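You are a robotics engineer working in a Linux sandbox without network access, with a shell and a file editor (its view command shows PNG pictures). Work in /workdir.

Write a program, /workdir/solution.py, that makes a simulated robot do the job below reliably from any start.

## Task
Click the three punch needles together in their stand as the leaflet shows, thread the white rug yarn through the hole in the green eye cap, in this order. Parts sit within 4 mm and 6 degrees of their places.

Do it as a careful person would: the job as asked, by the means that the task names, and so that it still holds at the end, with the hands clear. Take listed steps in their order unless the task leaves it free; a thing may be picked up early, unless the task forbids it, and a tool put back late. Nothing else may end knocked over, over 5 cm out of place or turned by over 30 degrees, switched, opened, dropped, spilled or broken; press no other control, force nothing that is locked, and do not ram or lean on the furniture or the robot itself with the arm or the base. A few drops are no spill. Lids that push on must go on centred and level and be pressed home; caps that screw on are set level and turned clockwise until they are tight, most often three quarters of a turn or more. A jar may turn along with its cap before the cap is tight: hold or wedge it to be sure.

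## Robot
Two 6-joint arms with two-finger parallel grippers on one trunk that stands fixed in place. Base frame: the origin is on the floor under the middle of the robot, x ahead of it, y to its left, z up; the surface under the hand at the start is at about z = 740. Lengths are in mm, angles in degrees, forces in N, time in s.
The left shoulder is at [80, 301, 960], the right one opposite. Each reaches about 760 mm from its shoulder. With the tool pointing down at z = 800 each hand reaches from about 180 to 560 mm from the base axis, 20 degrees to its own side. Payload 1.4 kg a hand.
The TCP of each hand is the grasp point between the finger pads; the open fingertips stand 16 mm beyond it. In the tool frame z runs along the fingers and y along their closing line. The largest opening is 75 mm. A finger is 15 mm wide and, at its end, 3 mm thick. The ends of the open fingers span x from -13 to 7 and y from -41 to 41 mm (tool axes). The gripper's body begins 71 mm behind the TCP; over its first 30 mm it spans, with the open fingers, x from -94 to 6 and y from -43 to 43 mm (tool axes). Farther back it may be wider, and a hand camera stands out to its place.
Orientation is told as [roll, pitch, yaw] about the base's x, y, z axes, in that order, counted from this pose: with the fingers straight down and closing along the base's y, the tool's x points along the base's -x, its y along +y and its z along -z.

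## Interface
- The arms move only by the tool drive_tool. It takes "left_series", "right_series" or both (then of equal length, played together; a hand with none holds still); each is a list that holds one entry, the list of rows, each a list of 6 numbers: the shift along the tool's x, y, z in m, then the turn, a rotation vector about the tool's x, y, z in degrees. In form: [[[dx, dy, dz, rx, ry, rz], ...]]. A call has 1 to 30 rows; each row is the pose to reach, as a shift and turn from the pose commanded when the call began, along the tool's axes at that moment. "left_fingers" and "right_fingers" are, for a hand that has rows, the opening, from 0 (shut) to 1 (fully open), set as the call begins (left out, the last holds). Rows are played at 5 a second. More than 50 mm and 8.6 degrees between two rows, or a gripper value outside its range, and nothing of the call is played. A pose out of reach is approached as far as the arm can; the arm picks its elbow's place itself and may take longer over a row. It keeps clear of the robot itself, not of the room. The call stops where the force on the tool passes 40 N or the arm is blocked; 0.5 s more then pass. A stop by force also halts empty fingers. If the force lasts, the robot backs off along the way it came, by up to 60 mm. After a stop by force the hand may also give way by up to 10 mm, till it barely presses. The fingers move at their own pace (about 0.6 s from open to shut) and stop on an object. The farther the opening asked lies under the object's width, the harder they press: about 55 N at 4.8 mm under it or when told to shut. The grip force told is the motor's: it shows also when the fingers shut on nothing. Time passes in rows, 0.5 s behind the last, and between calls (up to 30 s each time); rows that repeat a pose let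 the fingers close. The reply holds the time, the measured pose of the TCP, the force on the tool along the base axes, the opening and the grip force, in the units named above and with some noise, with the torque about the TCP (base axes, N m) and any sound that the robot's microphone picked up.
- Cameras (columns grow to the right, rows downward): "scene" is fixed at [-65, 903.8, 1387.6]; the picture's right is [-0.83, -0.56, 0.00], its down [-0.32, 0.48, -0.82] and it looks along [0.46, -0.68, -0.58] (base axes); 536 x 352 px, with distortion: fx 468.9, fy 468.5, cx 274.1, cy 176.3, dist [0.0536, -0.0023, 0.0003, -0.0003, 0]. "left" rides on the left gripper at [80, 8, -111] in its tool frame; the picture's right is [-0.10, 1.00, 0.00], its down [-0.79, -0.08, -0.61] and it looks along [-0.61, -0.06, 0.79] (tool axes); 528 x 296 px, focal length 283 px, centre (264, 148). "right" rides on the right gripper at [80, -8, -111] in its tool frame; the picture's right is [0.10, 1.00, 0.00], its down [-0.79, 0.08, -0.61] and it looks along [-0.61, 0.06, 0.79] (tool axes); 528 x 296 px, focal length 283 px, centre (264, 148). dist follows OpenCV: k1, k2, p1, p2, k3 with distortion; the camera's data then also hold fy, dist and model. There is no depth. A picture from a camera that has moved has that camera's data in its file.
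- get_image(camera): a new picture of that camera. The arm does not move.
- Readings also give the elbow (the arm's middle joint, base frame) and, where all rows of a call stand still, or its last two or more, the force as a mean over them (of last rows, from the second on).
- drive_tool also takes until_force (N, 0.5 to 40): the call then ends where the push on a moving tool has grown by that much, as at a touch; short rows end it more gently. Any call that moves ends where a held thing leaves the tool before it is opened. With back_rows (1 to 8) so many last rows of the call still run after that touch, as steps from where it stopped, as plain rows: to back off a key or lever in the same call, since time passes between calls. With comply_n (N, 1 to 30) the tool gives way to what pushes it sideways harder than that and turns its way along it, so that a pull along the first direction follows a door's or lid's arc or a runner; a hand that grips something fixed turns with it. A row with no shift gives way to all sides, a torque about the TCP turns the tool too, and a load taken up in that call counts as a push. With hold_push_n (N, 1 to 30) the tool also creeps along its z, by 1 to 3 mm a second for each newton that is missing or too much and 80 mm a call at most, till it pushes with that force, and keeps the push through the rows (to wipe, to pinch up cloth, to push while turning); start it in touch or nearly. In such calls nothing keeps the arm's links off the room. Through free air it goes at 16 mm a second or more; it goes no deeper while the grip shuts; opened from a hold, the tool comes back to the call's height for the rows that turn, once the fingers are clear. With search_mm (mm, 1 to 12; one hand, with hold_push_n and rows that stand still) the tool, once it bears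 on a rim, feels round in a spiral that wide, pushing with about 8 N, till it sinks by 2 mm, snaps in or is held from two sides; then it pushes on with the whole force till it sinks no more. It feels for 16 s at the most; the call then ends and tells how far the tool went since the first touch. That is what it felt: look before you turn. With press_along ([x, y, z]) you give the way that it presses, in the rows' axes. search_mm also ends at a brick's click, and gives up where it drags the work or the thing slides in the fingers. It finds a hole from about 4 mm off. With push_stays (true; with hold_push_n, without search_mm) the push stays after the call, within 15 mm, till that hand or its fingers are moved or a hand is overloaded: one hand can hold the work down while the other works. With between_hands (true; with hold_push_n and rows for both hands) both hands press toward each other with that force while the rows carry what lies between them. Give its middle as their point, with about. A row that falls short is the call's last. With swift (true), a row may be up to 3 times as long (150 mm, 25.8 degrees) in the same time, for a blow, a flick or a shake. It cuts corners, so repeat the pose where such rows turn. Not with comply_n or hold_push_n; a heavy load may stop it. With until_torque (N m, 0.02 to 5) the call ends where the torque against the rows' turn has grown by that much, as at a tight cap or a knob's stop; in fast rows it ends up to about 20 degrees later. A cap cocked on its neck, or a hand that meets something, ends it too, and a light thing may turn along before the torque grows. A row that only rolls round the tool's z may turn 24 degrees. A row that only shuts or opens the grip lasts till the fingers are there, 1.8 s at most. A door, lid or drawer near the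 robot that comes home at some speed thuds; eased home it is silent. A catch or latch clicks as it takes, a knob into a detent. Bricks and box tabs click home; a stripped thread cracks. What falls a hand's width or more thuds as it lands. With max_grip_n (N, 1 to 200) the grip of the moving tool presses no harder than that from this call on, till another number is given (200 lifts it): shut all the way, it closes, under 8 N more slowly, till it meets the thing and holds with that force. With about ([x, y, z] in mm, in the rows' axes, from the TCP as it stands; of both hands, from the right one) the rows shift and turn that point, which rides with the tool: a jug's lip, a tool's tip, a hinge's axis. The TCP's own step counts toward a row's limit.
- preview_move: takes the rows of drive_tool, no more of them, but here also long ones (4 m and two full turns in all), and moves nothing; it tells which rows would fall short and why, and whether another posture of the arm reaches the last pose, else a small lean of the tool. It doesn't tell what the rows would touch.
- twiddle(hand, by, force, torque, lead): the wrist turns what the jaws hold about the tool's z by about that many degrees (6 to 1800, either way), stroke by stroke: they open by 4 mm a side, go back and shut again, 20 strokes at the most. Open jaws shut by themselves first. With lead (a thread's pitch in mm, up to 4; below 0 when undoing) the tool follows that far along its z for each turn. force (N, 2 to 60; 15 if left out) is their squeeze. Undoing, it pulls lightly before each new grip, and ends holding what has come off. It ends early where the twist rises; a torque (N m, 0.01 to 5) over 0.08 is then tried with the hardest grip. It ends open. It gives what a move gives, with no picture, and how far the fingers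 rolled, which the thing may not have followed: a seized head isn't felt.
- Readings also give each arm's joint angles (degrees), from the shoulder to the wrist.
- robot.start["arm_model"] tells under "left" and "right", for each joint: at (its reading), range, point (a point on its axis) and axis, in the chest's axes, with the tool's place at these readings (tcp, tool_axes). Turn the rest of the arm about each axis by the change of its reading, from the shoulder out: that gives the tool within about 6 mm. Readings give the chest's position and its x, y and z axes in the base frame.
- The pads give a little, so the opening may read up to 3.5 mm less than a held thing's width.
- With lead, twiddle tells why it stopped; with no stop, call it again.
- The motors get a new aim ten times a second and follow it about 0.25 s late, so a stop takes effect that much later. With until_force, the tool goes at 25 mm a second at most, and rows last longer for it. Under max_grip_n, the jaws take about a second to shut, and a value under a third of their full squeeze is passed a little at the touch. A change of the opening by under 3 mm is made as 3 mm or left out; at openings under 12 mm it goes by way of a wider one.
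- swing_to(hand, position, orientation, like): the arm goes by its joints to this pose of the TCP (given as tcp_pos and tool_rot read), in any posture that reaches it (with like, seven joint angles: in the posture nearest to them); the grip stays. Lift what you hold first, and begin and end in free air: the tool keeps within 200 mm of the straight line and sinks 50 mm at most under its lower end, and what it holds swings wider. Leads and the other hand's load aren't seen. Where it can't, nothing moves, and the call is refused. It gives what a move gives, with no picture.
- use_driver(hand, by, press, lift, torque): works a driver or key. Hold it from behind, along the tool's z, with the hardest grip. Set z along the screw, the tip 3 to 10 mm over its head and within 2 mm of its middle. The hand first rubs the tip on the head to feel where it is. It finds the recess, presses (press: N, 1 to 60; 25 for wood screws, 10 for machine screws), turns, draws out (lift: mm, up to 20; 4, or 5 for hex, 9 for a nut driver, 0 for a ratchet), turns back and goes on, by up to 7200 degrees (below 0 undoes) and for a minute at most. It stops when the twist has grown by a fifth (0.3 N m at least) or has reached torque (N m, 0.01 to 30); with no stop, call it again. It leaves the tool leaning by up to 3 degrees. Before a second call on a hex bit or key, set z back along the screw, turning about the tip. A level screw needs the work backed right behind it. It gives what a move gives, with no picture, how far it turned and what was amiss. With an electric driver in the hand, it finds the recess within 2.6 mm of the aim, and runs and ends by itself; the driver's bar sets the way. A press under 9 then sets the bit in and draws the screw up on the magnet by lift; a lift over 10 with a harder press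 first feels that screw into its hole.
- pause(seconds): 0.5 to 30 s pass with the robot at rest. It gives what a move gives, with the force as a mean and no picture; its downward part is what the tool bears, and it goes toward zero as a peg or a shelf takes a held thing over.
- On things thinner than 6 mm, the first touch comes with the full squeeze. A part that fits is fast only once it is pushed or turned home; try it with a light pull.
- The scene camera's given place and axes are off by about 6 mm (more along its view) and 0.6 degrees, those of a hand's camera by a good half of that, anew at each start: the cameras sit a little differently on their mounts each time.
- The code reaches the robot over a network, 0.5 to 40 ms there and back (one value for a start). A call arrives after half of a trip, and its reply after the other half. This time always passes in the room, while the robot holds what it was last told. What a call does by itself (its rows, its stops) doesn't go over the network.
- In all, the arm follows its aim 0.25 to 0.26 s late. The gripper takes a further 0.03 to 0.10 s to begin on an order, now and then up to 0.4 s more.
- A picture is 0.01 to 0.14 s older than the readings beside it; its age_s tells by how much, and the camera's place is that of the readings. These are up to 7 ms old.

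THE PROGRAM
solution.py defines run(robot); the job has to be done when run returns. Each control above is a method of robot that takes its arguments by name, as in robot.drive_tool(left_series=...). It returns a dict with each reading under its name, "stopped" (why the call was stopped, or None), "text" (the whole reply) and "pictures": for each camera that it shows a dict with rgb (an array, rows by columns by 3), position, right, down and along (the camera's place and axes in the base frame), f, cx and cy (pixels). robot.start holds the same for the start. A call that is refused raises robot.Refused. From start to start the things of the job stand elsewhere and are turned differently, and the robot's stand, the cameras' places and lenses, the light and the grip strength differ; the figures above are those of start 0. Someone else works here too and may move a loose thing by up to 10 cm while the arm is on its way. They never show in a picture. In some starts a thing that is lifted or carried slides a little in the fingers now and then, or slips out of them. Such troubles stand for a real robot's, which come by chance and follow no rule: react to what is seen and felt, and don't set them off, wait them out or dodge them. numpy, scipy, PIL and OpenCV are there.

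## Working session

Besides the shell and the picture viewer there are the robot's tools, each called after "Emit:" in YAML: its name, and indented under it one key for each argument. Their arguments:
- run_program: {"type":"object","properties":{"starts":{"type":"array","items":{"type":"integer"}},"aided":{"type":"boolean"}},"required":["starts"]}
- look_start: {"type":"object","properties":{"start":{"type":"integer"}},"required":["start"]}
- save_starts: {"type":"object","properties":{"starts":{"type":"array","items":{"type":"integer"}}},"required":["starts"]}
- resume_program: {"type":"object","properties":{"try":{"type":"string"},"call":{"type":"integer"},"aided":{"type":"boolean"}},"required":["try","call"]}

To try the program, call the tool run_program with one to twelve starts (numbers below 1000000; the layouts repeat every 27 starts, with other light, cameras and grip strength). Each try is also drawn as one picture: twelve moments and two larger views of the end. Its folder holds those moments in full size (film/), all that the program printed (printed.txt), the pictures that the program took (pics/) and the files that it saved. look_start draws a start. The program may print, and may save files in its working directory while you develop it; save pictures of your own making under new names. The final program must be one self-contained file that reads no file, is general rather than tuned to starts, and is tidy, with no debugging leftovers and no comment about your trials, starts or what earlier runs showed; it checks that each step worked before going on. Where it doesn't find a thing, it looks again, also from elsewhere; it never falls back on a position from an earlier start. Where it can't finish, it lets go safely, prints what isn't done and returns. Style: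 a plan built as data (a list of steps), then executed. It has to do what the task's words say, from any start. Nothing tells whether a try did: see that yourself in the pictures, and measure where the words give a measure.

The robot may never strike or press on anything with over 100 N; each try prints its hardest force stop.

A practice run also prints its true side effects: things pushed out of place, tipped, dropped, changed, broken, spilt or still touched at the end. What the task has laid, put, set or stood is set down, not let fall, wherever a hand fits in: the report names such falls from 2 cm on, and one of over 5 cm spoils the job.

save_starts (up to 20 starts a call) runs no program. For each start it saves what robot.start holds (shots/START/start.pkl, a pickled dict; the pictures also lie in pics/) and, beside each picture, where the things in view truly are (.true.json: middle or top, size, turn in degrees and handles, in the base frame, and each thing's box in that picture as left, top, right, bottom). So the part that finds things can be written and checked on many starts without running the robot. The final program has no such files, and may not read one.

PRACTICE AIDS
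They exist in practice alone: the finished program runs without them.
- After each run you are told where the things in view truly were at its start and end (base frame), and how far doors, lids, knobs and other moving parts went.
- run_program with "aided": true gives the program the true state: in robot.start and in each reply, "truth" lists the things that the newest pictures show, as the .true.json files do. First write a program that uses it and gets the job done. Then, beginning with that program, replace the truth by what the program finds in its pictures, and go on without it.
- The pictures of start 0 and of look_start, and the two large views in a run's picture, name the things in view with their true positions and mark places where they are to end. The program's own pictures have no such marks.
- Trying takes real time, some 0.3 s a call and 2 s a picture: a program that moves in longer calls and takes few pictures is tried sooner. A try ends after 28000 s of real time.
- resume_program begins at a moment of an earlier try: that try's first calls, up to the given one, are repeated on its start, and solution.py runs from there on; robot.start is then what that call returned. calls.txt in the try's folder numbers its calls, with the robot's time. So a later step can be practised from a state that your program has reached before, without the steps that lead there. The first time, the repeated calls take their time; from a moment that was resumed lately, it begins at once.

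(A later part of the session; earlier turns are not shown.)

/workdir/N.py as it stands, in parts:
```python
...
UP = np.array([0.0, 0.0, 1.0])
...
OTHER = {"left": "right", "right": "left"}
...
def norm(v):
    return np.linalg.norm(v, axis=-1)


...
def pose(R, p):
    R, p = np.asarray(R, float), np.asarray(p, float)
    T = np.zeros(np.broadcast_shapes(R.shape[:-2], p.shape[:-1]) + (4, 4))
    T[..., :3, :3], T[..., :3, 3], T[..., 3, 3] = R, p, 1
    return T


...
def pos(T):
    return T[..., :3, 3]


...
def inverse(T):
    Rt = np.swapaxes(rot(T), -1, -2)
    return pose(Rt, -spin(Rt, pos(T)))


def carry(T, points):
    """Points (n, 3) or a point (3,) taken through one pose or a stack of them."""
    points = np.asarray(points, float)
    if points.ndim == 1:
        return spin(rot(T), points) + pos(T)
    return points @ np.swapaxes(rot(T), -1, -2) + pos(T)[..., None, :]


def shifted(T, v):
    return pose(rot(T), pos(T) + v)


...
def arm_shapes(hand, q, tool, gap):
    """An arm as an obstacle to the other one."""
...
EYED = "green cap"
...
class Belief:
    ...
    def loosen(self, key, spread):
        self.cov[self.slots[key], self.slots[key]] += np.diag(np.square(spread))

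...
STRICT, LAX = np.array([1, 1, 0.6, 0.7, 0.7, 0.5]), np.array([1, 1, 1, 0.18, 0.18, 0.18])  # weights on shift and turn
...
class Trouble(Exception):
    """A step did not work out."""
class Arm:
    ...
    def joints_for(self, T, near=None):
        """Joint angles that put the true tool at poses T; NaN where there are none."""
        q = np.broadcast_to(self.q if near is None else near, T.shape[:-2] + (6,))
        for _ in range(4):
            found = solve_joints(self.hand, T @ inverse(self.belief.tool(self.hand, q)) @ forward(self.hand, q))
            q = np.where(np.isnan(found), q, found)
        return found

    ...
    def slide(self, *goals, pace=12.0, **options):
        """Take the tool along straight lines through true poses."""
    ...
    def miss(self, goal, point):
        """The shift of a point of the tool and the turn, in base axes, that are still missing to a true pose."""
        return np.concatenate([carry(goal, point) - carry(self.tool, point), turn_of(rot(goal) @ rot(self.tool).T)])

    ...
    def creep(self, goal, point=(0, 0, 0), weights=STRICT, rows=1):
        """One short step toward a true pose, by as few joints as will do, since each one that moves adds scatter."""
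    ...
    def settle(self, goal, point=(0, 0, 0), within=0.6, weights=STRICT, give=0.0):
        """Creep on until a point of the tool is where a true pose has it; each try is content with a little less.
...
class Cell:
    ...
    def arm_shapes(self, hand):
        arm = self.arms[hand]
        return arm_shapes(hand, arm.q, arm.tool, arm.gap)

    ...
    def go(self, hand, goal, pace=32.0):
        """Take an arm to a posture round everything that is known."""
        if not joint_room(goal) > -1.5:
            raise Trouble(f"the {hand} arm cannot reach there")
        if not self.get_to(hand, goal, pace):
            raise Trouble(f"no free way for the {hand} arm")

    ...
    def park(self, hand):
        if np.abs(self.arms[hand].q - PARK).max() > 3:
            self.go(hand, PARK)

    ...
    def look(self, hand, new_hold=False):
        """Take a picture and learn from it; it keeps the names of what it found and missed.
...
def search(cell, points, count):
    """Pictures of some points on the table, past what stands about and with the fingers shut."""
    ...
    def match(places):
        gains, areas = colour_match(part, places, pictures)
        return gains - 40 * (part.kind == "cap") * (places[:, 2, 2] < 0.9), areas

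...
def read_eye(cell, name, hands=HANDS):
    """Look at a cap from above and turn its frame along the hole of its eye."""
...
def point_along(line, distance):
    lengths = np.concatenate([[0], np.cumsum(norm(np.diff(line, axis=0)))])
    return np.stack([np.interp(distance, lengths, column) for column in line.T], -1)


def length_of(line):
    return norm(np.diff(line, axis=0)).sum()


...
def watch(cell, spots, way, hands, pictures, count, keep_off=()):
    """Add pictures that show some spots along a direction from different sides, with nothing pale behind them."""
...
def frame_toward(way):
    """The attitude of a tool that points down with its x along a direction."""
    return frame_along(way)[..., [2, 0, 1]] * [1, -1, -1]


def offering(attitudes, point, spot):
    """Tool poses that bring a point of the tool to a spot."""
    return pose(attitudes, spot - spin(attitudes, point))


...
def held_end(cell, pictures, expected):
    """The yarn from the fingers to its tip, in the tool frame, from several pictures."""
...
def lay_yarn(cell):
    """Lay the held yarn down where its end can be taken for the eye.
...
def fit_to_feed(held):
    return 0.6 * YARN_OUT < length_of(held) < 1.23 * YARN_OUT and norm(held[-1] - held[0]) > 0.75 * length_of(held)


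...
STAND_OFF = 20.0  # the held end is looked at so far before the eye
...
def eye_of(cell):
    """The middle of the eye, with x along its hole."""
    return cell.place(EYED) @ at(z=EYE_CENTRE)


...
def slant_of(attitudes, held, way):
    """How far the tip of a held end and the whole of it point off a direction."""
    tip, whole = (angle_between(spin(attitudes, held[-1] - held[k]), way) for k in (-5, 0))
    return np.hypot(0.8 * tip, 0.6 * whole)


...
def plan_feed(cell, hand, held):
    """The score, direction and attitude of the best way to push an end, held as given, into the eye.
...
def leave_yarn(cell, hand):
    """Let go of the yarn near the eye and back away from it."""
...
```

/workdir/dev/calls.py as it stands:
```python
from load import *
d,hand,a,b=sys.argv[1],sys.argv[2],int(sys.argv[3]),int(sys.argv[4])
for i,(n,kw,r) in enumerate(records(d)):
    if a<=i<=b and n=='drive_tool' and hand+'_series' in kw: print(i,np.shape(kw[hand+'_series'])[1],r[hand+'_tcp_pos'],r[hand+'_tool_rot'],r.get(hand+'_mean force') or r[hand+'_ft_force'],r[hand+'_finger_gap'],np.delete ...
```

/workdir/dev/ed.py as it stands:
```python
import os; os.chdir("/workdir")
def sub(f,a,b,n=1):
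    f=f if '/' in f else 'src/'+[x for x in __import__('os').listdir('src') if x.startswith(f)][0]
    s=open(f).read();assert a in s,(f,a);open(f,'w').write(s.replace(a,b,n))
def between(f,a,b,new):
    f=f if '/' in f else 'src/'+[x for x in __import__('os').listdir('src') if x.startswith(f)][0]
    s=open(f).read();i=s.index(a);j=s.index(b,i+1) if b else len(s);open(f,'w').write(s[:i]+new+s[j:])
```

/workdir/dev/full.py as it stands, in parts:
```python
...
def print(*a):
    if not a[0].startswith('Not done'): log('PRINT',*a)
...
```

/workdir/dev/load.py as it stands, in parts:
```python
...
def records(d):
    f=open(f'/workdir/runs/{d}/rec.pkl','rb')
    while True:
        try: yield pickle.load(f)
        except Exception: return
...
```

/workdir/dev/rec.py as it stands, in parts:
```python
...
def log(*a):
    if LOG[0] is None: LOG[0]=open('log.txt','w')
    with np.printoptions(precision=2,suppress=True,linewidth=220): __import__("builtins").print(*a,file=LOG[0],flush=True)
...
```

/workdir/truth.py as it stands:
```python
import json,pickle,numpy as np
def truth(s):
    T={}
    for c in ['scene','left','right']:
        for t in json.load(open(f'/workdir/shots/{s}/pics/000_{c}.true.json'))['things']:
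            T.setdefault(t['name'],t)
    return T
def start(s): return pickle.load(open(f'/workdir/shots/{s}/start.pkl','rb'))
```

View /workdir/v/m.png

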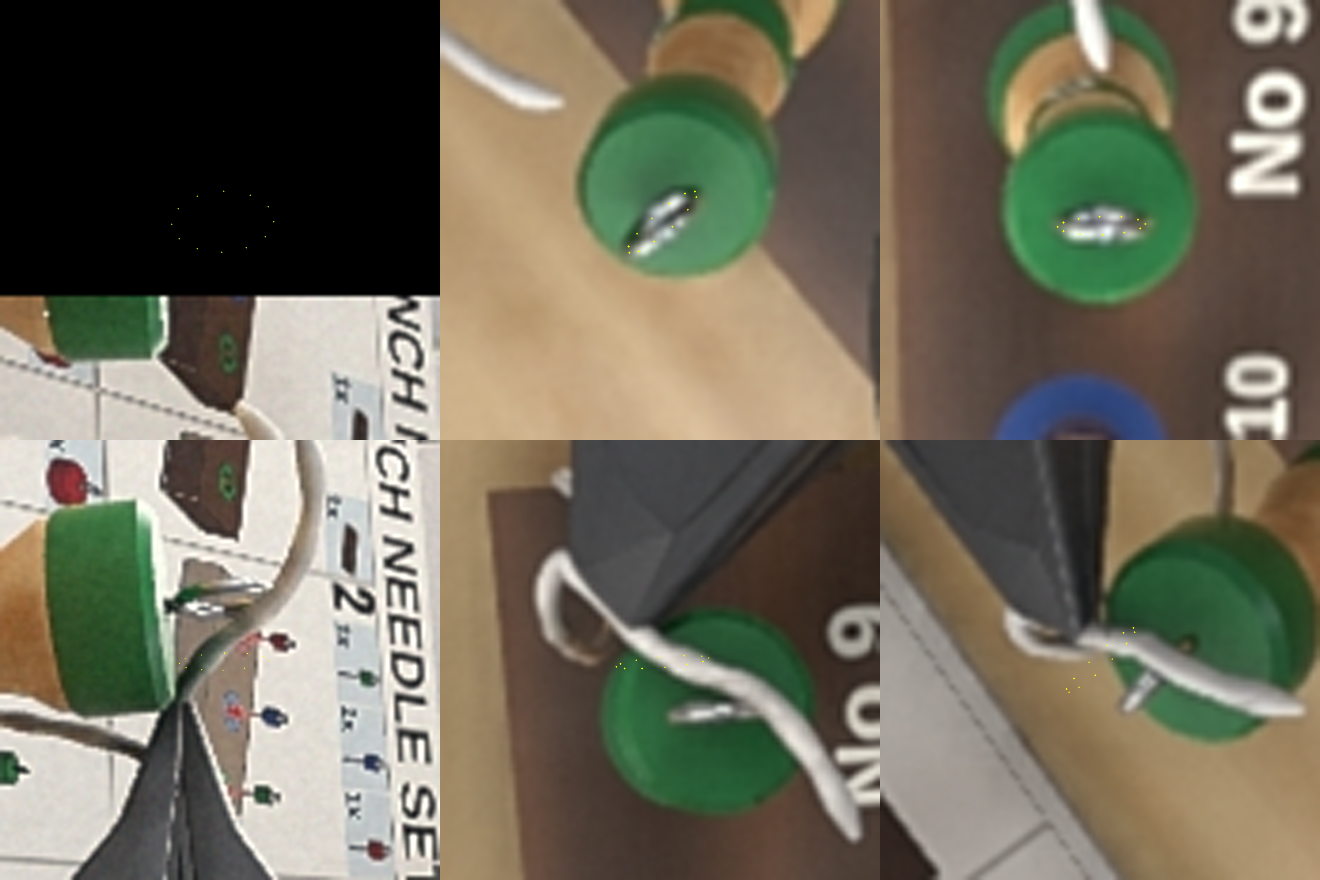

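```bash
cd /workdir/runs; python3 - <<'E'
import glob,re,ast
for f in sorted(glob.glob('03[89]_*/log.txt')):
    on=False;L=[]
    for l in open(f):
        if '>feed_yarn' in l: on=True;L=[]
        if re.search('>draw_yarn|>recover|>lay_yarn',l): on=False
        if not on: continue
        if m:=re.match(r' *look (\d+) (\w) found (\d+) missed (\[.*?\]) green cap: (\S+) moved (\S+) err \[(.*?)\] tilt (\S+)',l):
            L.append(f"{m[2]}:{'MISS' if 'green cap' in m[4] else m[5]},{m[6]},t{m[8]}")
        if m:=re.match(r' *held (\d+) (\d+)mm (\[\[.*?\]\]) in eye frame (\[\[.*?\]\])',l):
            e=ast.literal_eval(m[4])
            if abs(e[0][0])<30: print(f[:-8].replace('start',''),m[1],*L,[round(x) for x in e[1]])
            L=[]
E
sed -n 1,400p ../src/pa*
```

```text
038_28 216 [-32, 4, 1]
038_29 234 [-32, 1, -1]
038_35 263 [-4, -31, -12]
038_37 261 r:26/36,0.2,t0/1 l:27/40,0.1,t0/0 l:26/36,0.1,t0/0 [20, 5, -12]
038_40 262 [-32, 6, 0]
038_43 285 [-27, -14, 1]
038_45 214 r:36/40,0.3,t0/0 l:34/40,0.1,t0/0 l:30/40,0.1,t0/0 [-14, 12, -15]
038_45 224 r:38/40,0.1,t0/0 l:30/40,0.1,t0/0 l:27/40,0.0,t0/0 [-13, 14, -13]
038_45 234 r:33/40,0.0,t0/0 l:24/31,0.0,t0/0 l:23/38,0.0,t0/0 [-29, -5, -11]
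038_46 207 r:36/40,0.1,t0/0 l:29/35,0.1,t0/0 l:22/36,0.1,t0/0 [-29, -6, 6]
038_47 221 [-30, 0, -14]
038_51 236 [-16, -32, -2]
038_51 246 r:37/40,0.0,t0/0 l:32/40,0.0,t0/0 l:29/38,0.0,t0/0 [-17, 11, -14]
038_51 325 l:29/31,0.0,t0/0 r:19/24,0.0,t0/0 r:21/25,0.0,t0/0 [-34, -2, 0]
039_54 199 r:38/40,0.3,t0/0 l:25/35,0.1,t0/0 l:33/36,0.1,t0/0 [1, -35, -11]
039_54 201 l:25/29,0.1,t0/0 [4, -33, -2]
039_54 216 r:24/37,0.0,t0/0 l:30/37,0.0,t0/0 l:33/37,0.0,t0/0 [30, -3, -10]
039_57 190 [-33, 1, -1]
039_58 222 [-24, -1, -1]
039_59 240 [-31, -10, 10]
039_60 232 [-26, -1, -1]
039_61 209 r:36/40,0.2,t0/0 l:25/34,0.1,t0/0 l:27/33,0.1,t0/0 [-24, -5, -9]
039_63 208 [-32, -4, 0]
039_64 236 r:39/40,0.1,t0/0 l:34/38,0.0,t0/0 l:30/40,0.1,t0/0 [25, -12, -11]
039_66 218 [-28, 3, 12]
039_66 228 r:34/40,0.0,t1/0 l:27/31,0.0,t1/0 l:24/37,0.0,t1/0 [-27, 1, -6]
039_76 211 [-11, 2, 36]
039_76 228 r:31/38,0.0,t1/0 l:33/37,0.0,t1/0 l:24/34,0.0,t1/0 [2, 8, -9]
039_76 243 r:MISS,0.0,t1/4 l:MISS,0.0,t1/4 l:34/40,4.4,t1/4 [-16, -20, 8]
# ---------------------------------------------------------------- taking, seating and clicking a part

PRESS_FORCES = (5, 9, 12, 15, 17, 19, 21, 24, 27, 30, 30)
EASY_ENOUGH = 0.22
SLIDING = (3.5, 0.1, 3.5, 0.3, 9, 0)  # mm and degrees by which a part may shift in the fingers


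def read_eye(cell, name, hands=HANDS):
    """Look at a cap from above and turn its frame along the hole of its eye."""
    target = carry(cell.place(name), EYE_CENTRE * UP)
    picture = cell.view(target, (0, 40), hands, lambda sights: 1 / (1 + (angle_between(sights, -UP) / 12) ** 2))
    if name not in picture.found:
        return False
    cell.belief.roll(name, eye_roll(picture, cell.place(name), PARTS[name].colour))
    return True


def seen_in_place(cell, name):
    """Whether a part shows where it is believed to be, from any of a few sides."""
    target, rate = carry(cell.place(name), cell.thing(name).middles().mean(0)), lambda sights: 1
    slants = (0, 45) if cell.parent(name) is None else (0, 30) if PARTS[name].kind == "point" else (48, 70)
    for _ in range(4):
        picture = cell.view(target, slants, rate=rate)
        if name in picture.found:
            return True
        rate = from_elsewhere(picture, target)
    return False


def check_place(cell, name):
    """Make sure by sight that a part is where it should be, and else give up its place."""
    if not seen_in_place(cell, name):
        cell.check_stand(2 if cell.parent(name) else math.inf)
        cell.forget(name)
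        raise Trouble(f"the {name} is not where it should be")


def close_on(cell, name, grasp):
    """Come down round a part, looking at it on the way, and shut the fingers on it."""
    hand, arm, grip, hold = grasp.hand, cell.arms[grasp.hand], grasp.grip, hold_for(grasp.grip, grasp.pitch)

    def target(height):
        return raised(as_gripped(cell.place(name), grip, grasp.roll) @ inverse(hold), height)

    for checked in (False, True):
        cell.park(OTHER[hand])
        arm.set_fingers(grip.opening)
        cell.go(hand, arm.joints_for(target(HOVER)))
        missed = name in cell.look(hand).missed
        if checked or not (cell.stand_misses if cell.parent(name) else missed):
            break
        check_place(cell, name)
    arm.slide(*[target(CLEAR)] * grip.spare, target(10))
    cell.look(hand)
    arm.slide(target(1), free=False)
    arm.settle(target(-1.5 * grip.spare), grip.pad, 1.0, give=3.5 + 1.5 * grip.spare)
    arm.grip = grip
    arm.set_fingers(0)
    arm.hold_still(2)
    if not max(grip.width - 3.5, 1) < arm.gap < grip.width + 1.5 + abs(grip.skew) / 3:
        arm.bumps.append(arm.tool)
        raise Trouble(f"the fingers did not shut on the {name}")


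def let_go(cell, hand, opening):
    """Open a hand and lift it clear."""
    arm = cell.arms[hand]
    arm.set_fingers(opening)
    arm.slide(*from_above(arm.tool)[1:])


def check_hold(cell, name):
    """Make sure that a part is still in the fingers."""
    arm = cell.arms[cell.parent(name)]
    if arm.gap < arm.grip.width / 3:
        cell.forget(name)
        raise Trouble(f"the {name} slipped out of the fingers")
    cell.belief.loosen(name, (0.25, 0.02, 0.25, 0.05, 0.7, 0))


def pick(cell, name, grasp):
    arm = cell.arms[grasp.hand]
    close_on(cell, name, grasp)
    hold = inverse(arm.tool) @ as_gripped(cell.place(name), grasp.grip, grasp.roll)
    hold = pose(about(1, math.degrees(math.atan2(hold[0, 2], hold[2, 2]))), pos(hold) * [1, 0, 1])
    cell.belief.put(name, hold, (1, 0.4, 1, 0.7, 3, 0.01), grasp.hand)
    cell.clicked.discard(name)
    arm.slide(shifted(arm.tool, HOVER * UP))
    check_hold(cell, name)
    cell.look(grasp.hand, new_hold=True)


def sink(arm, target, point, down_to):
    """Lower a point of the tool in short steps to a height over its target; gives the height that it got to."""
    for _ in range(14):
        height = -arm.miss(target(0), point)[2]
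        if height < down_to or arm.force[2] > 7:
            break
        arm.creep(target(max(height - 2.5, down_to - 1.2)), point, rows=3)
    return height


def lay_down(cell, name, place):
    """Set a held part down on the table."""
    hand, part = cell.parent(name), PARTS[name]
    arm = cell.arms[hand]

    def target(height):
        return shifted(place @ inverse(cell.belief.relative(name)), height * UP)

    cell.go(hand, arm.joints_for(target(HOVER)))
    check_hold(cell, name)
    cell.look(hand)
    arm.slide(target(6))
    sink(arm, target, arm.grip.pad, 1.8)
    cell.belief.put(name, *resting(part, place))
    let_go(cell, hand, arm.grip.opening)


def bring_watcher(cell, hand, spot, lowered):
    """Have the other hand's camera look at a spot from the side, clear of a hand on its way down; gives the cameras."""
    arm = cell.arms[hand]
    own = pos(arm.tool @ cell.belief.mounts[hand])
    keep_off = cell.arm_shapes(hand) + arm_shapes(hand, arm.joints_for(lowered), lowered, arm.grip.opening) + [Rod(own, spot, 0)]

    def rate(sights):
        return (0.3 + norm(np.cross(sights, unit(spot - own))) ** 2) * np.minimum(0.4 - sights[:, 2], 1)

    return [OTHER[hand], hand] if cell.bring_camera(spot, (35, 80), (OTHER[hand],), rate, keep_off) else [hand]


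def seat(cell, name, grasp):
    """Lower a held part onto what it belongs on, watched by the other hand's camera, and let go of it."""
    hand, part, support = cell.parent(name), PARTS[name], support_of(name)
    arm, watcher, snaps = cell.arms[hand], OTHER[hand], cell.arms[hand].snaps
    scores = sum(seat_options(cell, hand, name, hold) * weight
                 for hold, weight in ((cell.belief.relative(name), 1), (hold_for(grasp.grip, grasp.pitch), 0.1)))
    scores = ndimage.uniform_filter1d(scores, 3, mode="wrap") * (scores > 0)
    roll = ROLLS[np.argmax(scores * (ROLLS % 180 == grasp.roll % 180) if part.kind == "cap" else scores)]
    enter, aim, enough = {"point": (NEEDLE[part.colour], 7, 14), "handle": (10, 2.2, 3.7), "cap": (7, 2.2, 3.7)}[part.kind]

    def target(height):
        return shifted(rolled(seat_of(cell, name), roll) @ inverse(cell.belief.relative(name)), height * UP)

    def mouth():
        return carry(cell.belief.relative(name), [0, 0, part.stages[0, 0]])

    cell.go(hand, arm.joints_for(target(enter + 25)))
    for attempt in range(3):
        check_hold(cell, name)
        cell.look(hand)
        arm.slide(target(enter + 12))
        eyes = bring_watcher(cell, hand, carry(arm.tool, mouth()) - 6 * UP, target(0))
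        pictures = [cell.look(eye) for eye in eyes]
        if attempt or not any(name in picture.found for picture in pictures[:1 if name in pictures[0].missed else 2]):
            cell.belief.loosen(name, SLIDING)
            if not any([name in cell.look(eye, new_hold=True).found for eye in eyes]):
                raise Trouble(f"the {name} does not sit in the fingers as it did")
        cell.check_stand()
        for _ in range(2):
            arm.settle(target(enter + 4), mouth(), 0.8)
            check_hold(cell, name)
            for eye in eyes:
                cell.look(eye)
        arm.settle(target(enter + 3), mouth(), 1.0)
        if part.kind == "point":
            arm.slide(target(enter - 7), free=False, pace=4)
            if -arm.miss(target(enter - 7), mouth())[2] < 4:
                arm.slide(target(8), free=False, pace=6)
        if sink(arm, target, mouth(), aim) < enough:
            break
        arm.slide(target(enter + 15))
    else:
        raise Trouble(f"the {name} does not go on")
    check_hold(cell, name)
    arm.set_fingers(GRIPS[part.kind].opening)
    cell.belief.put(name, seat_on_support(name), (0.5, 0.5, 0.1 if part.kind == "point" else 1, 0.8, 0.8, 0.01), support)
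    cell.park(watcher)
    arm.slide(shifted(arm.tool, HOVER * UP))
    if arm.snaps > snaps:
        cell.clicked.add(name)


def make_handy(cell, name, colours):
    """Move a part to a better place while that is possible, if the needles of some colours would bar the way to it."""
    feet = [carry(cell.place("stand"), [*HOLES[colour], 0]) for colour in colours]
    needles = [Rod(foot, foot + 110 * UP, 14) for foot in feet]
    for _ in range(2):
        if name not in cell.known():
            locate(cell, name)
        with cell.supposing(needles):
            later = best_score(pick_grasps(cell, name))
        grasps = pick_grasps(cell, name) if later < EASY_ENOUGH else []
        if not grasps or grasps[0].score < 1.5 * later:
            return
        locate(cell, name)
        grasps, table = pick_grasps(cell, name), seat_table(cell, name)
        with cell.supposing(needles):
            rated = relay_places(cell, name, table)
        if grasps and (relay := plan_relay(cell, name, grasps, rated))[0].score > later:
            pick(cell, name, relay[0])
            lay_down(cell, name, relay[1])


def found_on_seat(cell, name):
    """Whether a part sits where it belongs; one that was lost from sight near there is looked for again."""
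    seat_spot = pos(seat_of(cell, name))
    if name not in cell.known() and norm(cell.last_seen.get(name, np.zeros(3)) - seat_spot) < 60:
        cell.belief.put(name, seat_on_support(name), (1.5, 1.5, 3, 3, 3, 0.01), support_of(name))
        if not seen_in_place(cell, name):
            cell.forget(name)
    return cell.is_seated(name)


def check_support(cell, name):
    """Make sure that what a part belongs on is still in its place."""
    if support_of(name) in PARTS and not found_on_seat(cell, name):
        check_place(cell, support_of(name))


def block_places(cell):
    """Free places to which the point block may be pushed without getting far from where it stood."""
    block = cell.furniture["point block"][0]
    corners = np.array(list(itertools.product(np.linspace(-0.5, 0.5, 25), np.linspace(-0.5, 0.5, 7), [-0.3]))) * block.size
    for way in np.vstack([rot(block.place).T[:2], -rot(block.place).T[:2]]):
        push = min(SHOVE, SHOVE - (pos(block.place) - cell.block_home) @ way)
        moved = Box(shifted(block.place, push * way), block.size)
        spots = carry(moved.place, corners)
        if (push > 12 and norm(pos(moved.place) - cell.block_home) < SHOVE + 3
                and clearance(spots[block.distance(spots) > 4], 0, cell.shapes(["point block"])).min() > 0):
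            yield moved


def shove_block(cell, name, grasps):
    """Push the point block a little aside, if that makes a part beside it much easier to take; tells whether it did."""
    block, spot, present, offers = cell.furniture["point block"][0], pos(cell.place(name)), best_score(grasps), []
    if present > 0.15 or block.distance(spot) > 140 or spot[2] > TABLE + 30:
        return False
    for moved in block_places(cell):
        with cell.supposing([moved], "point block"):
            later = best_score(pick_grasps(cell, name))
        offers += [(*plan_shove(cell, hand, moved), later, hand, moved) for hand in HANDS if later > 2 * present]
    offers = [offer for offer in offers if offer[0] > 0.05]
    if not offers:
        return False
    _, tool, _, hand, moved = max(offers, key=lambda offer: both(2 * offer[0], offer[2]))
    arm, push = cell.arms[hand], pos(moved.place) - pos(block.place)
    cell.park(OTHER[hand])
    arm.set_fingers(0)
    cell.go(hand, arm.joints_for(raised(shifted(tool, -RUN_UP * unit(push)), HOVER)))
    cell.look(hand)
    arm.slide(*from_above(shifted(tool, -RUN_UP * unit(push)))[1::-1])
    cell.furniture["point block"] = [moved]
    arm.slide(shifted(tool, push), free=False, pace=4)
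    for _ in range(3):
        arm.creep(shifted(tool, push), FINGER_TIP.mean(0), LAX, 4)
    arm.slide(*from_above(shifted(tool, push - RUN_UP * unit(push))))
    find_block(cell)
    return True


def take_to_seat(cell, name):
    """Take a part, if need be by way of a better place on the table, and seat it."""
    for relays_left in (2, 1, 0):
        locate(cell, name)
        if PARTS[name].kind == "cap":
            read_eye(cell, name)
        grasps, table = pick_grasps(cell, name), seat_table(cell, name)
        for _ in range(2):
            if not shove_block(cell, name, grasps):
                break
            locate(cell, name)
            grasps = pick_grasps(cell, name)
        if not grasps:
            raise Trouble(f"no hand can get at the {name}")
        grasp = best_direct(grasps, table)
        if grasp.score > EASY_ENOUGH or not relays_left:
            break
        carrier, place = plan_relay(cell, name, grasps, relay_places(cell, name, table))
        if carrier.score < 0.5 * min(grasps[0].score, EASY_ENOUGH):
            carrier, place = plan_relay(cell, name, grasps, relay_places(cell, name, table, 6000))
        if carrier.score < 1.5 * grasp.score:
            break
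        pick(cell, name, carrier)
        lay_down(cell, name, place)
    if grasp.score <= 0:
        raise Trouble(f"no hand can both take and seat the {name}")
    pick(cell, name, grasp)
    seat(cell, name, grasp)


def set_in_place(cell, name):
    if not found_on_seat(cell, name):
        take_to_seat(cell, name)
    check_place(cell, name)


def click(cell, name):
    """Press a part home until it is heard to snap in."""
    if name in cell.clicked:
        return
    grasp, grip = plan_press(cell, name), PRESS_GRIPS[PARTS[name].kind]
    arm = cell.arms[grasp.hand]
    close_on(cell, name, grasp)
    rest, goal, snaps = arm.aim.copy(), arm.tool, arm.snaps
    for force in PRESS_FORCES:
        arm.lean(force, goal, grip.pad)
        if arm.snaps > snaps:
            cell.clicked.add(name)
            break
    arm.send(np.linspace(arm.aim, rest, 6)[1:])
    let_go(cell, grasp.hand, grip.opening)
    cell.belief.put(name, seat_on_support(name), (0.2, 0.2, 0.2, 0.3, 0.3, 0.01), support_of(name))
    if name not in cell.clicked:
        check_place(cell, name)
        raise Trouble(f"the {name} did not click")


def eye_error(cell, name):
    """By how many degrees a cap's eye is turned from standing across the stand, as the middle one of three looks."""
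    errors = []
    for _ in range(5):
        if len(errors) < 3 and read_eye(cell, name):
            errors.append(bearing(rot(cell.place(name))[:, 0]) - bearing(rot(cell.place("stand"))[:, 0]))
    if not errors:
        check_place(cell, name)
        raise Trouble(f"the eye of the {name} cannot be made out")
    cell.belief.put(name, seat_on_support(name), (0.2, 0.2, 0.2, 0.3, 0.3, 0.01), support_of(name))
    return wrap(errors[0] + np.median(wrap(np.subtract(errors, errors[0]), 180)), 180)


def square_eye(cell, name):
    """Turn a needle by its cap until the eye stands as the leaflet shows it."""
    grip = PRESS_GRIPS["cap"]
    for allowed in (2.2, 2.2, 2.4, 2.6, 2.8, 3, 3.2, 3.5):
        error = eye_error(cell, name)
        if abs(error) < allowed:
            return
        grasp = plan_press(cell, name)
        arm = cell.arms[grasp.hand]
        close_on(cell, name, grasp)
        pivot = at(*carry(arm.tool, grip.pad))
        turns = np.linspace(0, -np.clip(error, -20, 20), 2 + int(min(abs(error), 20) / 5))[1:]
        for goal in rolled(pivot, turns) @ inverse(pivot) @ arm.tool:
            arm.creep(goal, grip.pad, rows=4)
        let_go(cell, grasp.hand, grip.opening)
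    raise Trouble(f"the eye of the {name} does not come square")
```

```bash
cd /workdir; python3 - <<'E'
import sys;sys.path.insert(0,'/workdir/dev')
from ed import *
between('pc','def feed_yarn(cell):','def leave_yarn(','''def push_in(cell, attitude, way):
    """Creep with the held end into the eye; a step at the ring that goes astray is taken again."""
    arm, eye, depth = cell.arms[cell.yarn_hand], pos(eye_of(cell)), -2.5

    def station(depth):
        point = point_along(cell.held[::-1], depth)
        return offering(attitude, point, eye + min(depth, 0) * way + np.clip(depth / 10 - 1, 0, 1.5) * UP), point

    arm.slide(station(-7)[0], pace=4)
    for _ in range(10):
        arm.settle(*station(depth), 1.1, LAX)
        arm.creep(*station(depth + 5), LAX, 2)
        depth += 5 * (norm(np.cross(arm.miss(*station(depth + 5))[:3], way)) < 2)
        if depth > 5:
            break
    for depth in np.linspace(depth, length_of(cell.held[3:]), 4)[1:]:
        arm.settle(*station(depth), 2.2, (STRICT + LAX) / 2)


def feed_yarn(cell):
    """Push the held end into the eye as far as the fingers can go."""
    if cell.threaded is not None:
        return
    hand = cell.yarn_hand
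    arm, watcher, way, attitude, length = cell.arms[hand], OTHER[hand], None, None, length_of(cell.held)

    def target(point, before):
        return offering(attitude, point, pos(eye_of(cell)) - before * way)

    def measure(spots):
        """The held end as it is now, and whether the eye is where it is believed to be."""
        inside = target(cell.held[2], 0)
        keep_off, pictures = arm_shapes(hand, arm.joints_for(inside), inside, 0), [cell.look(hand)]
        for count in (2, 1, 1):
            pictures = watch(cell, carry(arm.tool, spots), way, (watcher,), pictures, count, keep_off)
            if abs(length_of(line := held_end(cell, pictures, length)) - length) < 7:
                break
        return line, sum(EYED in picture.found for picture in pictures) > 2 * sum(EYED in picture.missed for picture in pictures)

    for attempt in range(6):
        if way is None or slant_of(attitude, cell.held, way) > 35:
            _, way, attitude = plan_feed(cell, hand, cell.held)
            if way is None:
                break
            cell.park(watcher)
            cell.go(hand, arm.joints_for(shifted(target(cell.held[-1], STAND_OFF), 15 * UP)), 20.0)
        cell.look(hand)
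        arm.slide(target(cell.held[-1], STAND_OFF))
        held, _ = measure(cell.held[[2, len(cell.held) // 2, -1]])
        if not fit_to_feed(held):
            if attempt >= 2:
                break
            way = None
            continue
        cell.held = held
        if slant_of(attitude, held, way) > 35:
            continue
        push_in(cell, attitude, way)
        seen, steady = measure(held[[4, len(held) // 2, -1]])
        ahead = carry(inverse(pose(frame_toward(way), pos(eye_of(cell)))), carry(arm.tool, seen))
        if steady and ahead[-1, 0] > 0.4 * length_of(held) and norm(ahead - [1.5, 0, 0]).min() < 5:
            cell.threaded, cell.held = way, seen
            return
        arm.slide(target(held[-1], STAND_OFF), pace=5)
        if not steady:
            cell.belief.loosen(EYED, (3, 3, 0, 2, 2, 0))
        way = None if read_eye(cell, EYED, (watcher,)) else way
    cell.park(watcher)
    lay_yarn(cell)
    raise Trouble("the yarn does not go into the eye")


''')
E
grep -n "def feed_yarn" -B3 -A3 src/pc*; grep -n "def leave_yarn" -B4 -A2 src/pc*; grep -n "PRINT\|TROUBLE\|>take_to\|>set_in\|>pick\|>close_on\|shove\|block" runs/039_start68/log.txt | cut -c1-150 | head -50
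```

```text
285-        arm.settle(*station(depth), 2.2, (STRICT + LAX) / 2)
286-
287-
288:def feed_yarn(cell):
289-    """Push the held end into the eye as far as the fingers can go."""
290-    if cell.threaded is not None:
291-        return
337-    lay_yarn(cell)
338-    raise Trouble("the yarn does not go into the eye")
339-
340-
341:def leave_yarn(cell, hand):
342-    """Let go of the yarn near the eye and back away from it."""
343-    arm = cell.arms[hand]
30:known 10 missing set() furniture ['leaflet', 'skein', 'point block', 'handle rest', 'beyond'] 0 yarn (array([ 584., -228.,  742.]), 477)
33:>set_in_place green point [call 60]
41:  >shove_block green point [call 67]
42:     shove left [ 1. 36.  0.] 1.0
43:     shove right [ 1. 36.  0.] 0.0
44:     shove left [-36.   1.   0.] 0.44
45:     shove right [-36.   1.   0.] 0.0
46:     shove left [36. -1.  0.] 1.0
47:     shove right [36. -1.  0.] 0.0
54:     block [-18.  -0.   0.] {'name': 'point block', 'centre': [564.0, 356.0, 760.0], 'size': [160.0, 48.0, 40.0], 'yaw': -91.0, 'tilt': 0, 'foot_to
62:  >shove_block green point [call 91]
64:  >pick green point left p137 r245 s0.03 w3 o16 d3 k15 [call 91]
65:    >close_on green point left p137 r245 s0.03 w3 o16 d3 k15 [call 91]
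81:  >shove_block green point [call 121]
83:  >pick green point left p60 r270 s1.20 w15.5 o34 d6.1 k0.0 [call 121]
84:    >close_on green point left p60 r270 s1.20 w15.5 o34 d6.1 k0.0 [call 121]
104:>set_in_place blue point [call 161]
112:  >shove_block blue point [call 165]
114:  >pick blue point left p90 r270 s1.25 w15.5 o34 d6.1 k0.0 [call 165]
115:    >close_on blue point left p90 r270 s1.25 w15.5 o34 d6.1 k0.0 [call 165]
131:  >shove_block blue point [call 189]
133:  >pick blue point left p60 r270 s1.16 w15.5 o34 d6.1 k0.0 [call 189]
134:    >close_on blue point left p60 r270 s1.16 w15.5 o34 d6.1 k0.0 [call 189]
156:>set_in_place red point [call 228]
178:  >shove_block red point [call 254]
179:  TROUBLE no hand can get at the red point
180:PRINT Could not put the red point in its place: no hand can get at the red point
184:>set_in_place red point [call 256]
192:  >shove_block red point [call 261]
193:  TROUBLE no hand can get at the red point
194:PRINT Could not put the red point in its place: no hand can get at the red point
198:>set_in_place red point [call 263]
206:  >shove_block red point [call 267]
207:  TROUBLE no hand can get at the red point
208:PRINT Could not put the red point in its place: no hand can get at the red point
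212:>set_in_place red point [call 270]
220:  >shove_block red point [call 275]
221:  TROUBLE no hand can get at the red point
222:PRINT Could not put the red point in its place: no hand can get at the red point
226:>set_in_place red point [call 277]
234:  >shove_block red point [call 282]
235:  TROUBLE no hand can get at the red point
236:PRINT Could not put the red point in its place: no hand can get at the red point
240:>set_in_place red point [call 284]
248:  >shove_block red point [call 289]
249:  TROUBLE no hand can get at the red point
250:PRINT Could not put the red point in its place: no hand can get at the red point
```

```bash
cd /workdir; sed -i 's/ahead - \[1.5, 0, 0\]/ahead - [3, 0, 0]/' src/pc*; cd dev; cat > moved.py <<'E'
from load import *
d=sys.argv[1];names=sys.argv[2:];last={}
for i,(n,kw,r) in enumerate(records(d)):
    if isinstance(r,dict) and r.get('truth'):
        for t in r['truth']:
            if any(x in t['name'] for x in names):
                s=np.array(t['centre']+[t.get('yaw',0),t.get('tilt',0)])
                if t['name'] not in last or np.abs(last[t['name']]-s).max()>1.5: print(i,t['name'],s.round().astype(int));last[t['name']]=s
    if isinstance(r,dict) and r.get('heard') and 'snap' not in str(r['heard']): print(i,r['heard'])
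E
export OMP_NUM_THREADS=1 OPENBLAS_NUM_THREADS=1; python3 moved.py 039_start68 "red needle point" "green needle point" block | head -30; python3 calls.py 039_start68 left 91 112 | cut -c1-130
```

```text
0 red needle point [ 686  212  748 -144   90]
0 green needle point [721 421 748 136  90]
0 point block [581 355 760 -90   0]
72 point block [567 355 760 -91   0]
73 point block [565 356 760 -91   0]
104 green needle point [720 421 747 155  84]
106 green needle point [720 420 791 155  84]
109 green needle point [432 408 800  35  90]
110 green needle point [419 386 798  32  83]
112 green needle point [414 384 753  31  83]
113 green needle point [414 384 750  31  83]
114 green needle point [415 386 748  31  84]
115 green needle point [417 386 748  26  90]
131 green needle point [417 386 796  25  90]
133 green needle point [590 134 839  84   0]
135 green needle point [590 137 825  85   0]
140 green needle point [591 136 819  84   0]
142 green needle point [593 136 821  85   1]
146 green needle point [590 137 818  84   0]
148 green needle point [592 136 820  85   1]
152 green needle point [592 136 818  84   1]
153 green needle point [591 135 810  85   1]
154 green needle point [592 136 789  85   1]
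155 green needle point [592 137 781  85   0]
232 red needle point [745 204 748 106  90]
92 1 [682.8, 408.1, 803.3] [36.3, 9.2, -77.6] [-1.14, 0.11, 0.74] 16.2 [ -2  65  57  22 103 -87] 
93 30 [700.6, 407.5, 825.1] [-27.6, -43.5, 81.3] [-6.5, -0.1, -0.5] 16.2 [ -5  65  51  21 119  53] 
94 3 [705.0, 411.5, 799.4] [-27.3, -43.3, 81.2] [-7.0, -0.5, 0.5] 16.2 [ -6  69  49  19 118  53] 
96 9 [711.3, 404.7, 759.6] [-28.2, -43.4, 81.7] [-7.4, -0.8, 1.5] 16.2 [ -5  75  46  15 119  54] 
97 2 [711.4, 404.7, 759.7] [-28.2, -43.4, 81.7] [-6.55, -0.17, 1.76] 16.2 [ -5  75  46  15 119  54] 
99 4 [714.2, 403.5, 751.6] [-27.7, -43.5, 81.0] [-6.4, -1.4, 2.2] 16.2 [ -5  77  44  16 119  54] 
100 2 [714.3, 403.5, 751.6] [-27.7, -43.5, 81.0] [-6.22, -0.28, 1.62] 16.2 [ -5  77  44  16 119  54] 
101 1 [715.1, 404.0, 748.5] [-28.2, -44.1, 81.0] [-3.8, -0.3, 2.3] 16.2 [ -5  78  44  14 119  53] 
102 1 [714.8, 404.3, 747.4] [-28.2, -44.0, 81.1] [-7.5, -1.0, 3.7] 16.2 [ -5  78  45  14 119  53] 
103 1 [714.7, 405.2, 748.3] [-28.3, -44.2, 81.2] [3.5, -0.2, 0.6] 16.1 [ -5  78  45  14 119  53] 
104 1 [713.8, 403.7, 746.9] [-27.8, -44.2, 80.8] [-3.05, 0.13, 1.73] 2.6 [ -5  78  45  14 119  53] 
105 2 [713.8, 403.7, 746.8] [-27.8, -44.2, 80.8] [-2.65, 0.06, 2.17] 2.6 [ -5  78  45  14 119  53] 
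106 7 [715.0, 403.7, 791.6] [-27.9, -44.2, 80.9] [1.3, 0.8, -1.8] 2.6 [ -5  73  44  20 119  53] 
107 2 [715.0, 403.7, 791.7] [-27.9, -44.2, 80.9] [1.21, 0.19, -2.12] 2.6 [ -5  73  44  20 119  53] 
109 30 [426.1, 411.3, 807.3] [-7.8, -37.5, -52.1] [3.8, 1.9, -1.9] 2.6 [-27  36 100  45  52 -82] 
110 4 [412.9, 389.5, 802.8] [-3.6, -45.4, -64.4] [2.3, 1.0, -1.0] 2.6 [-28  36 104  47  45 -97] 
112 7 [407.8, 387.5, 757.8] [-4.8, -45.2, -64.2] [0.5, 0.3, 1.6] 2.6 [-28  42 106  41  45 -98] 
```

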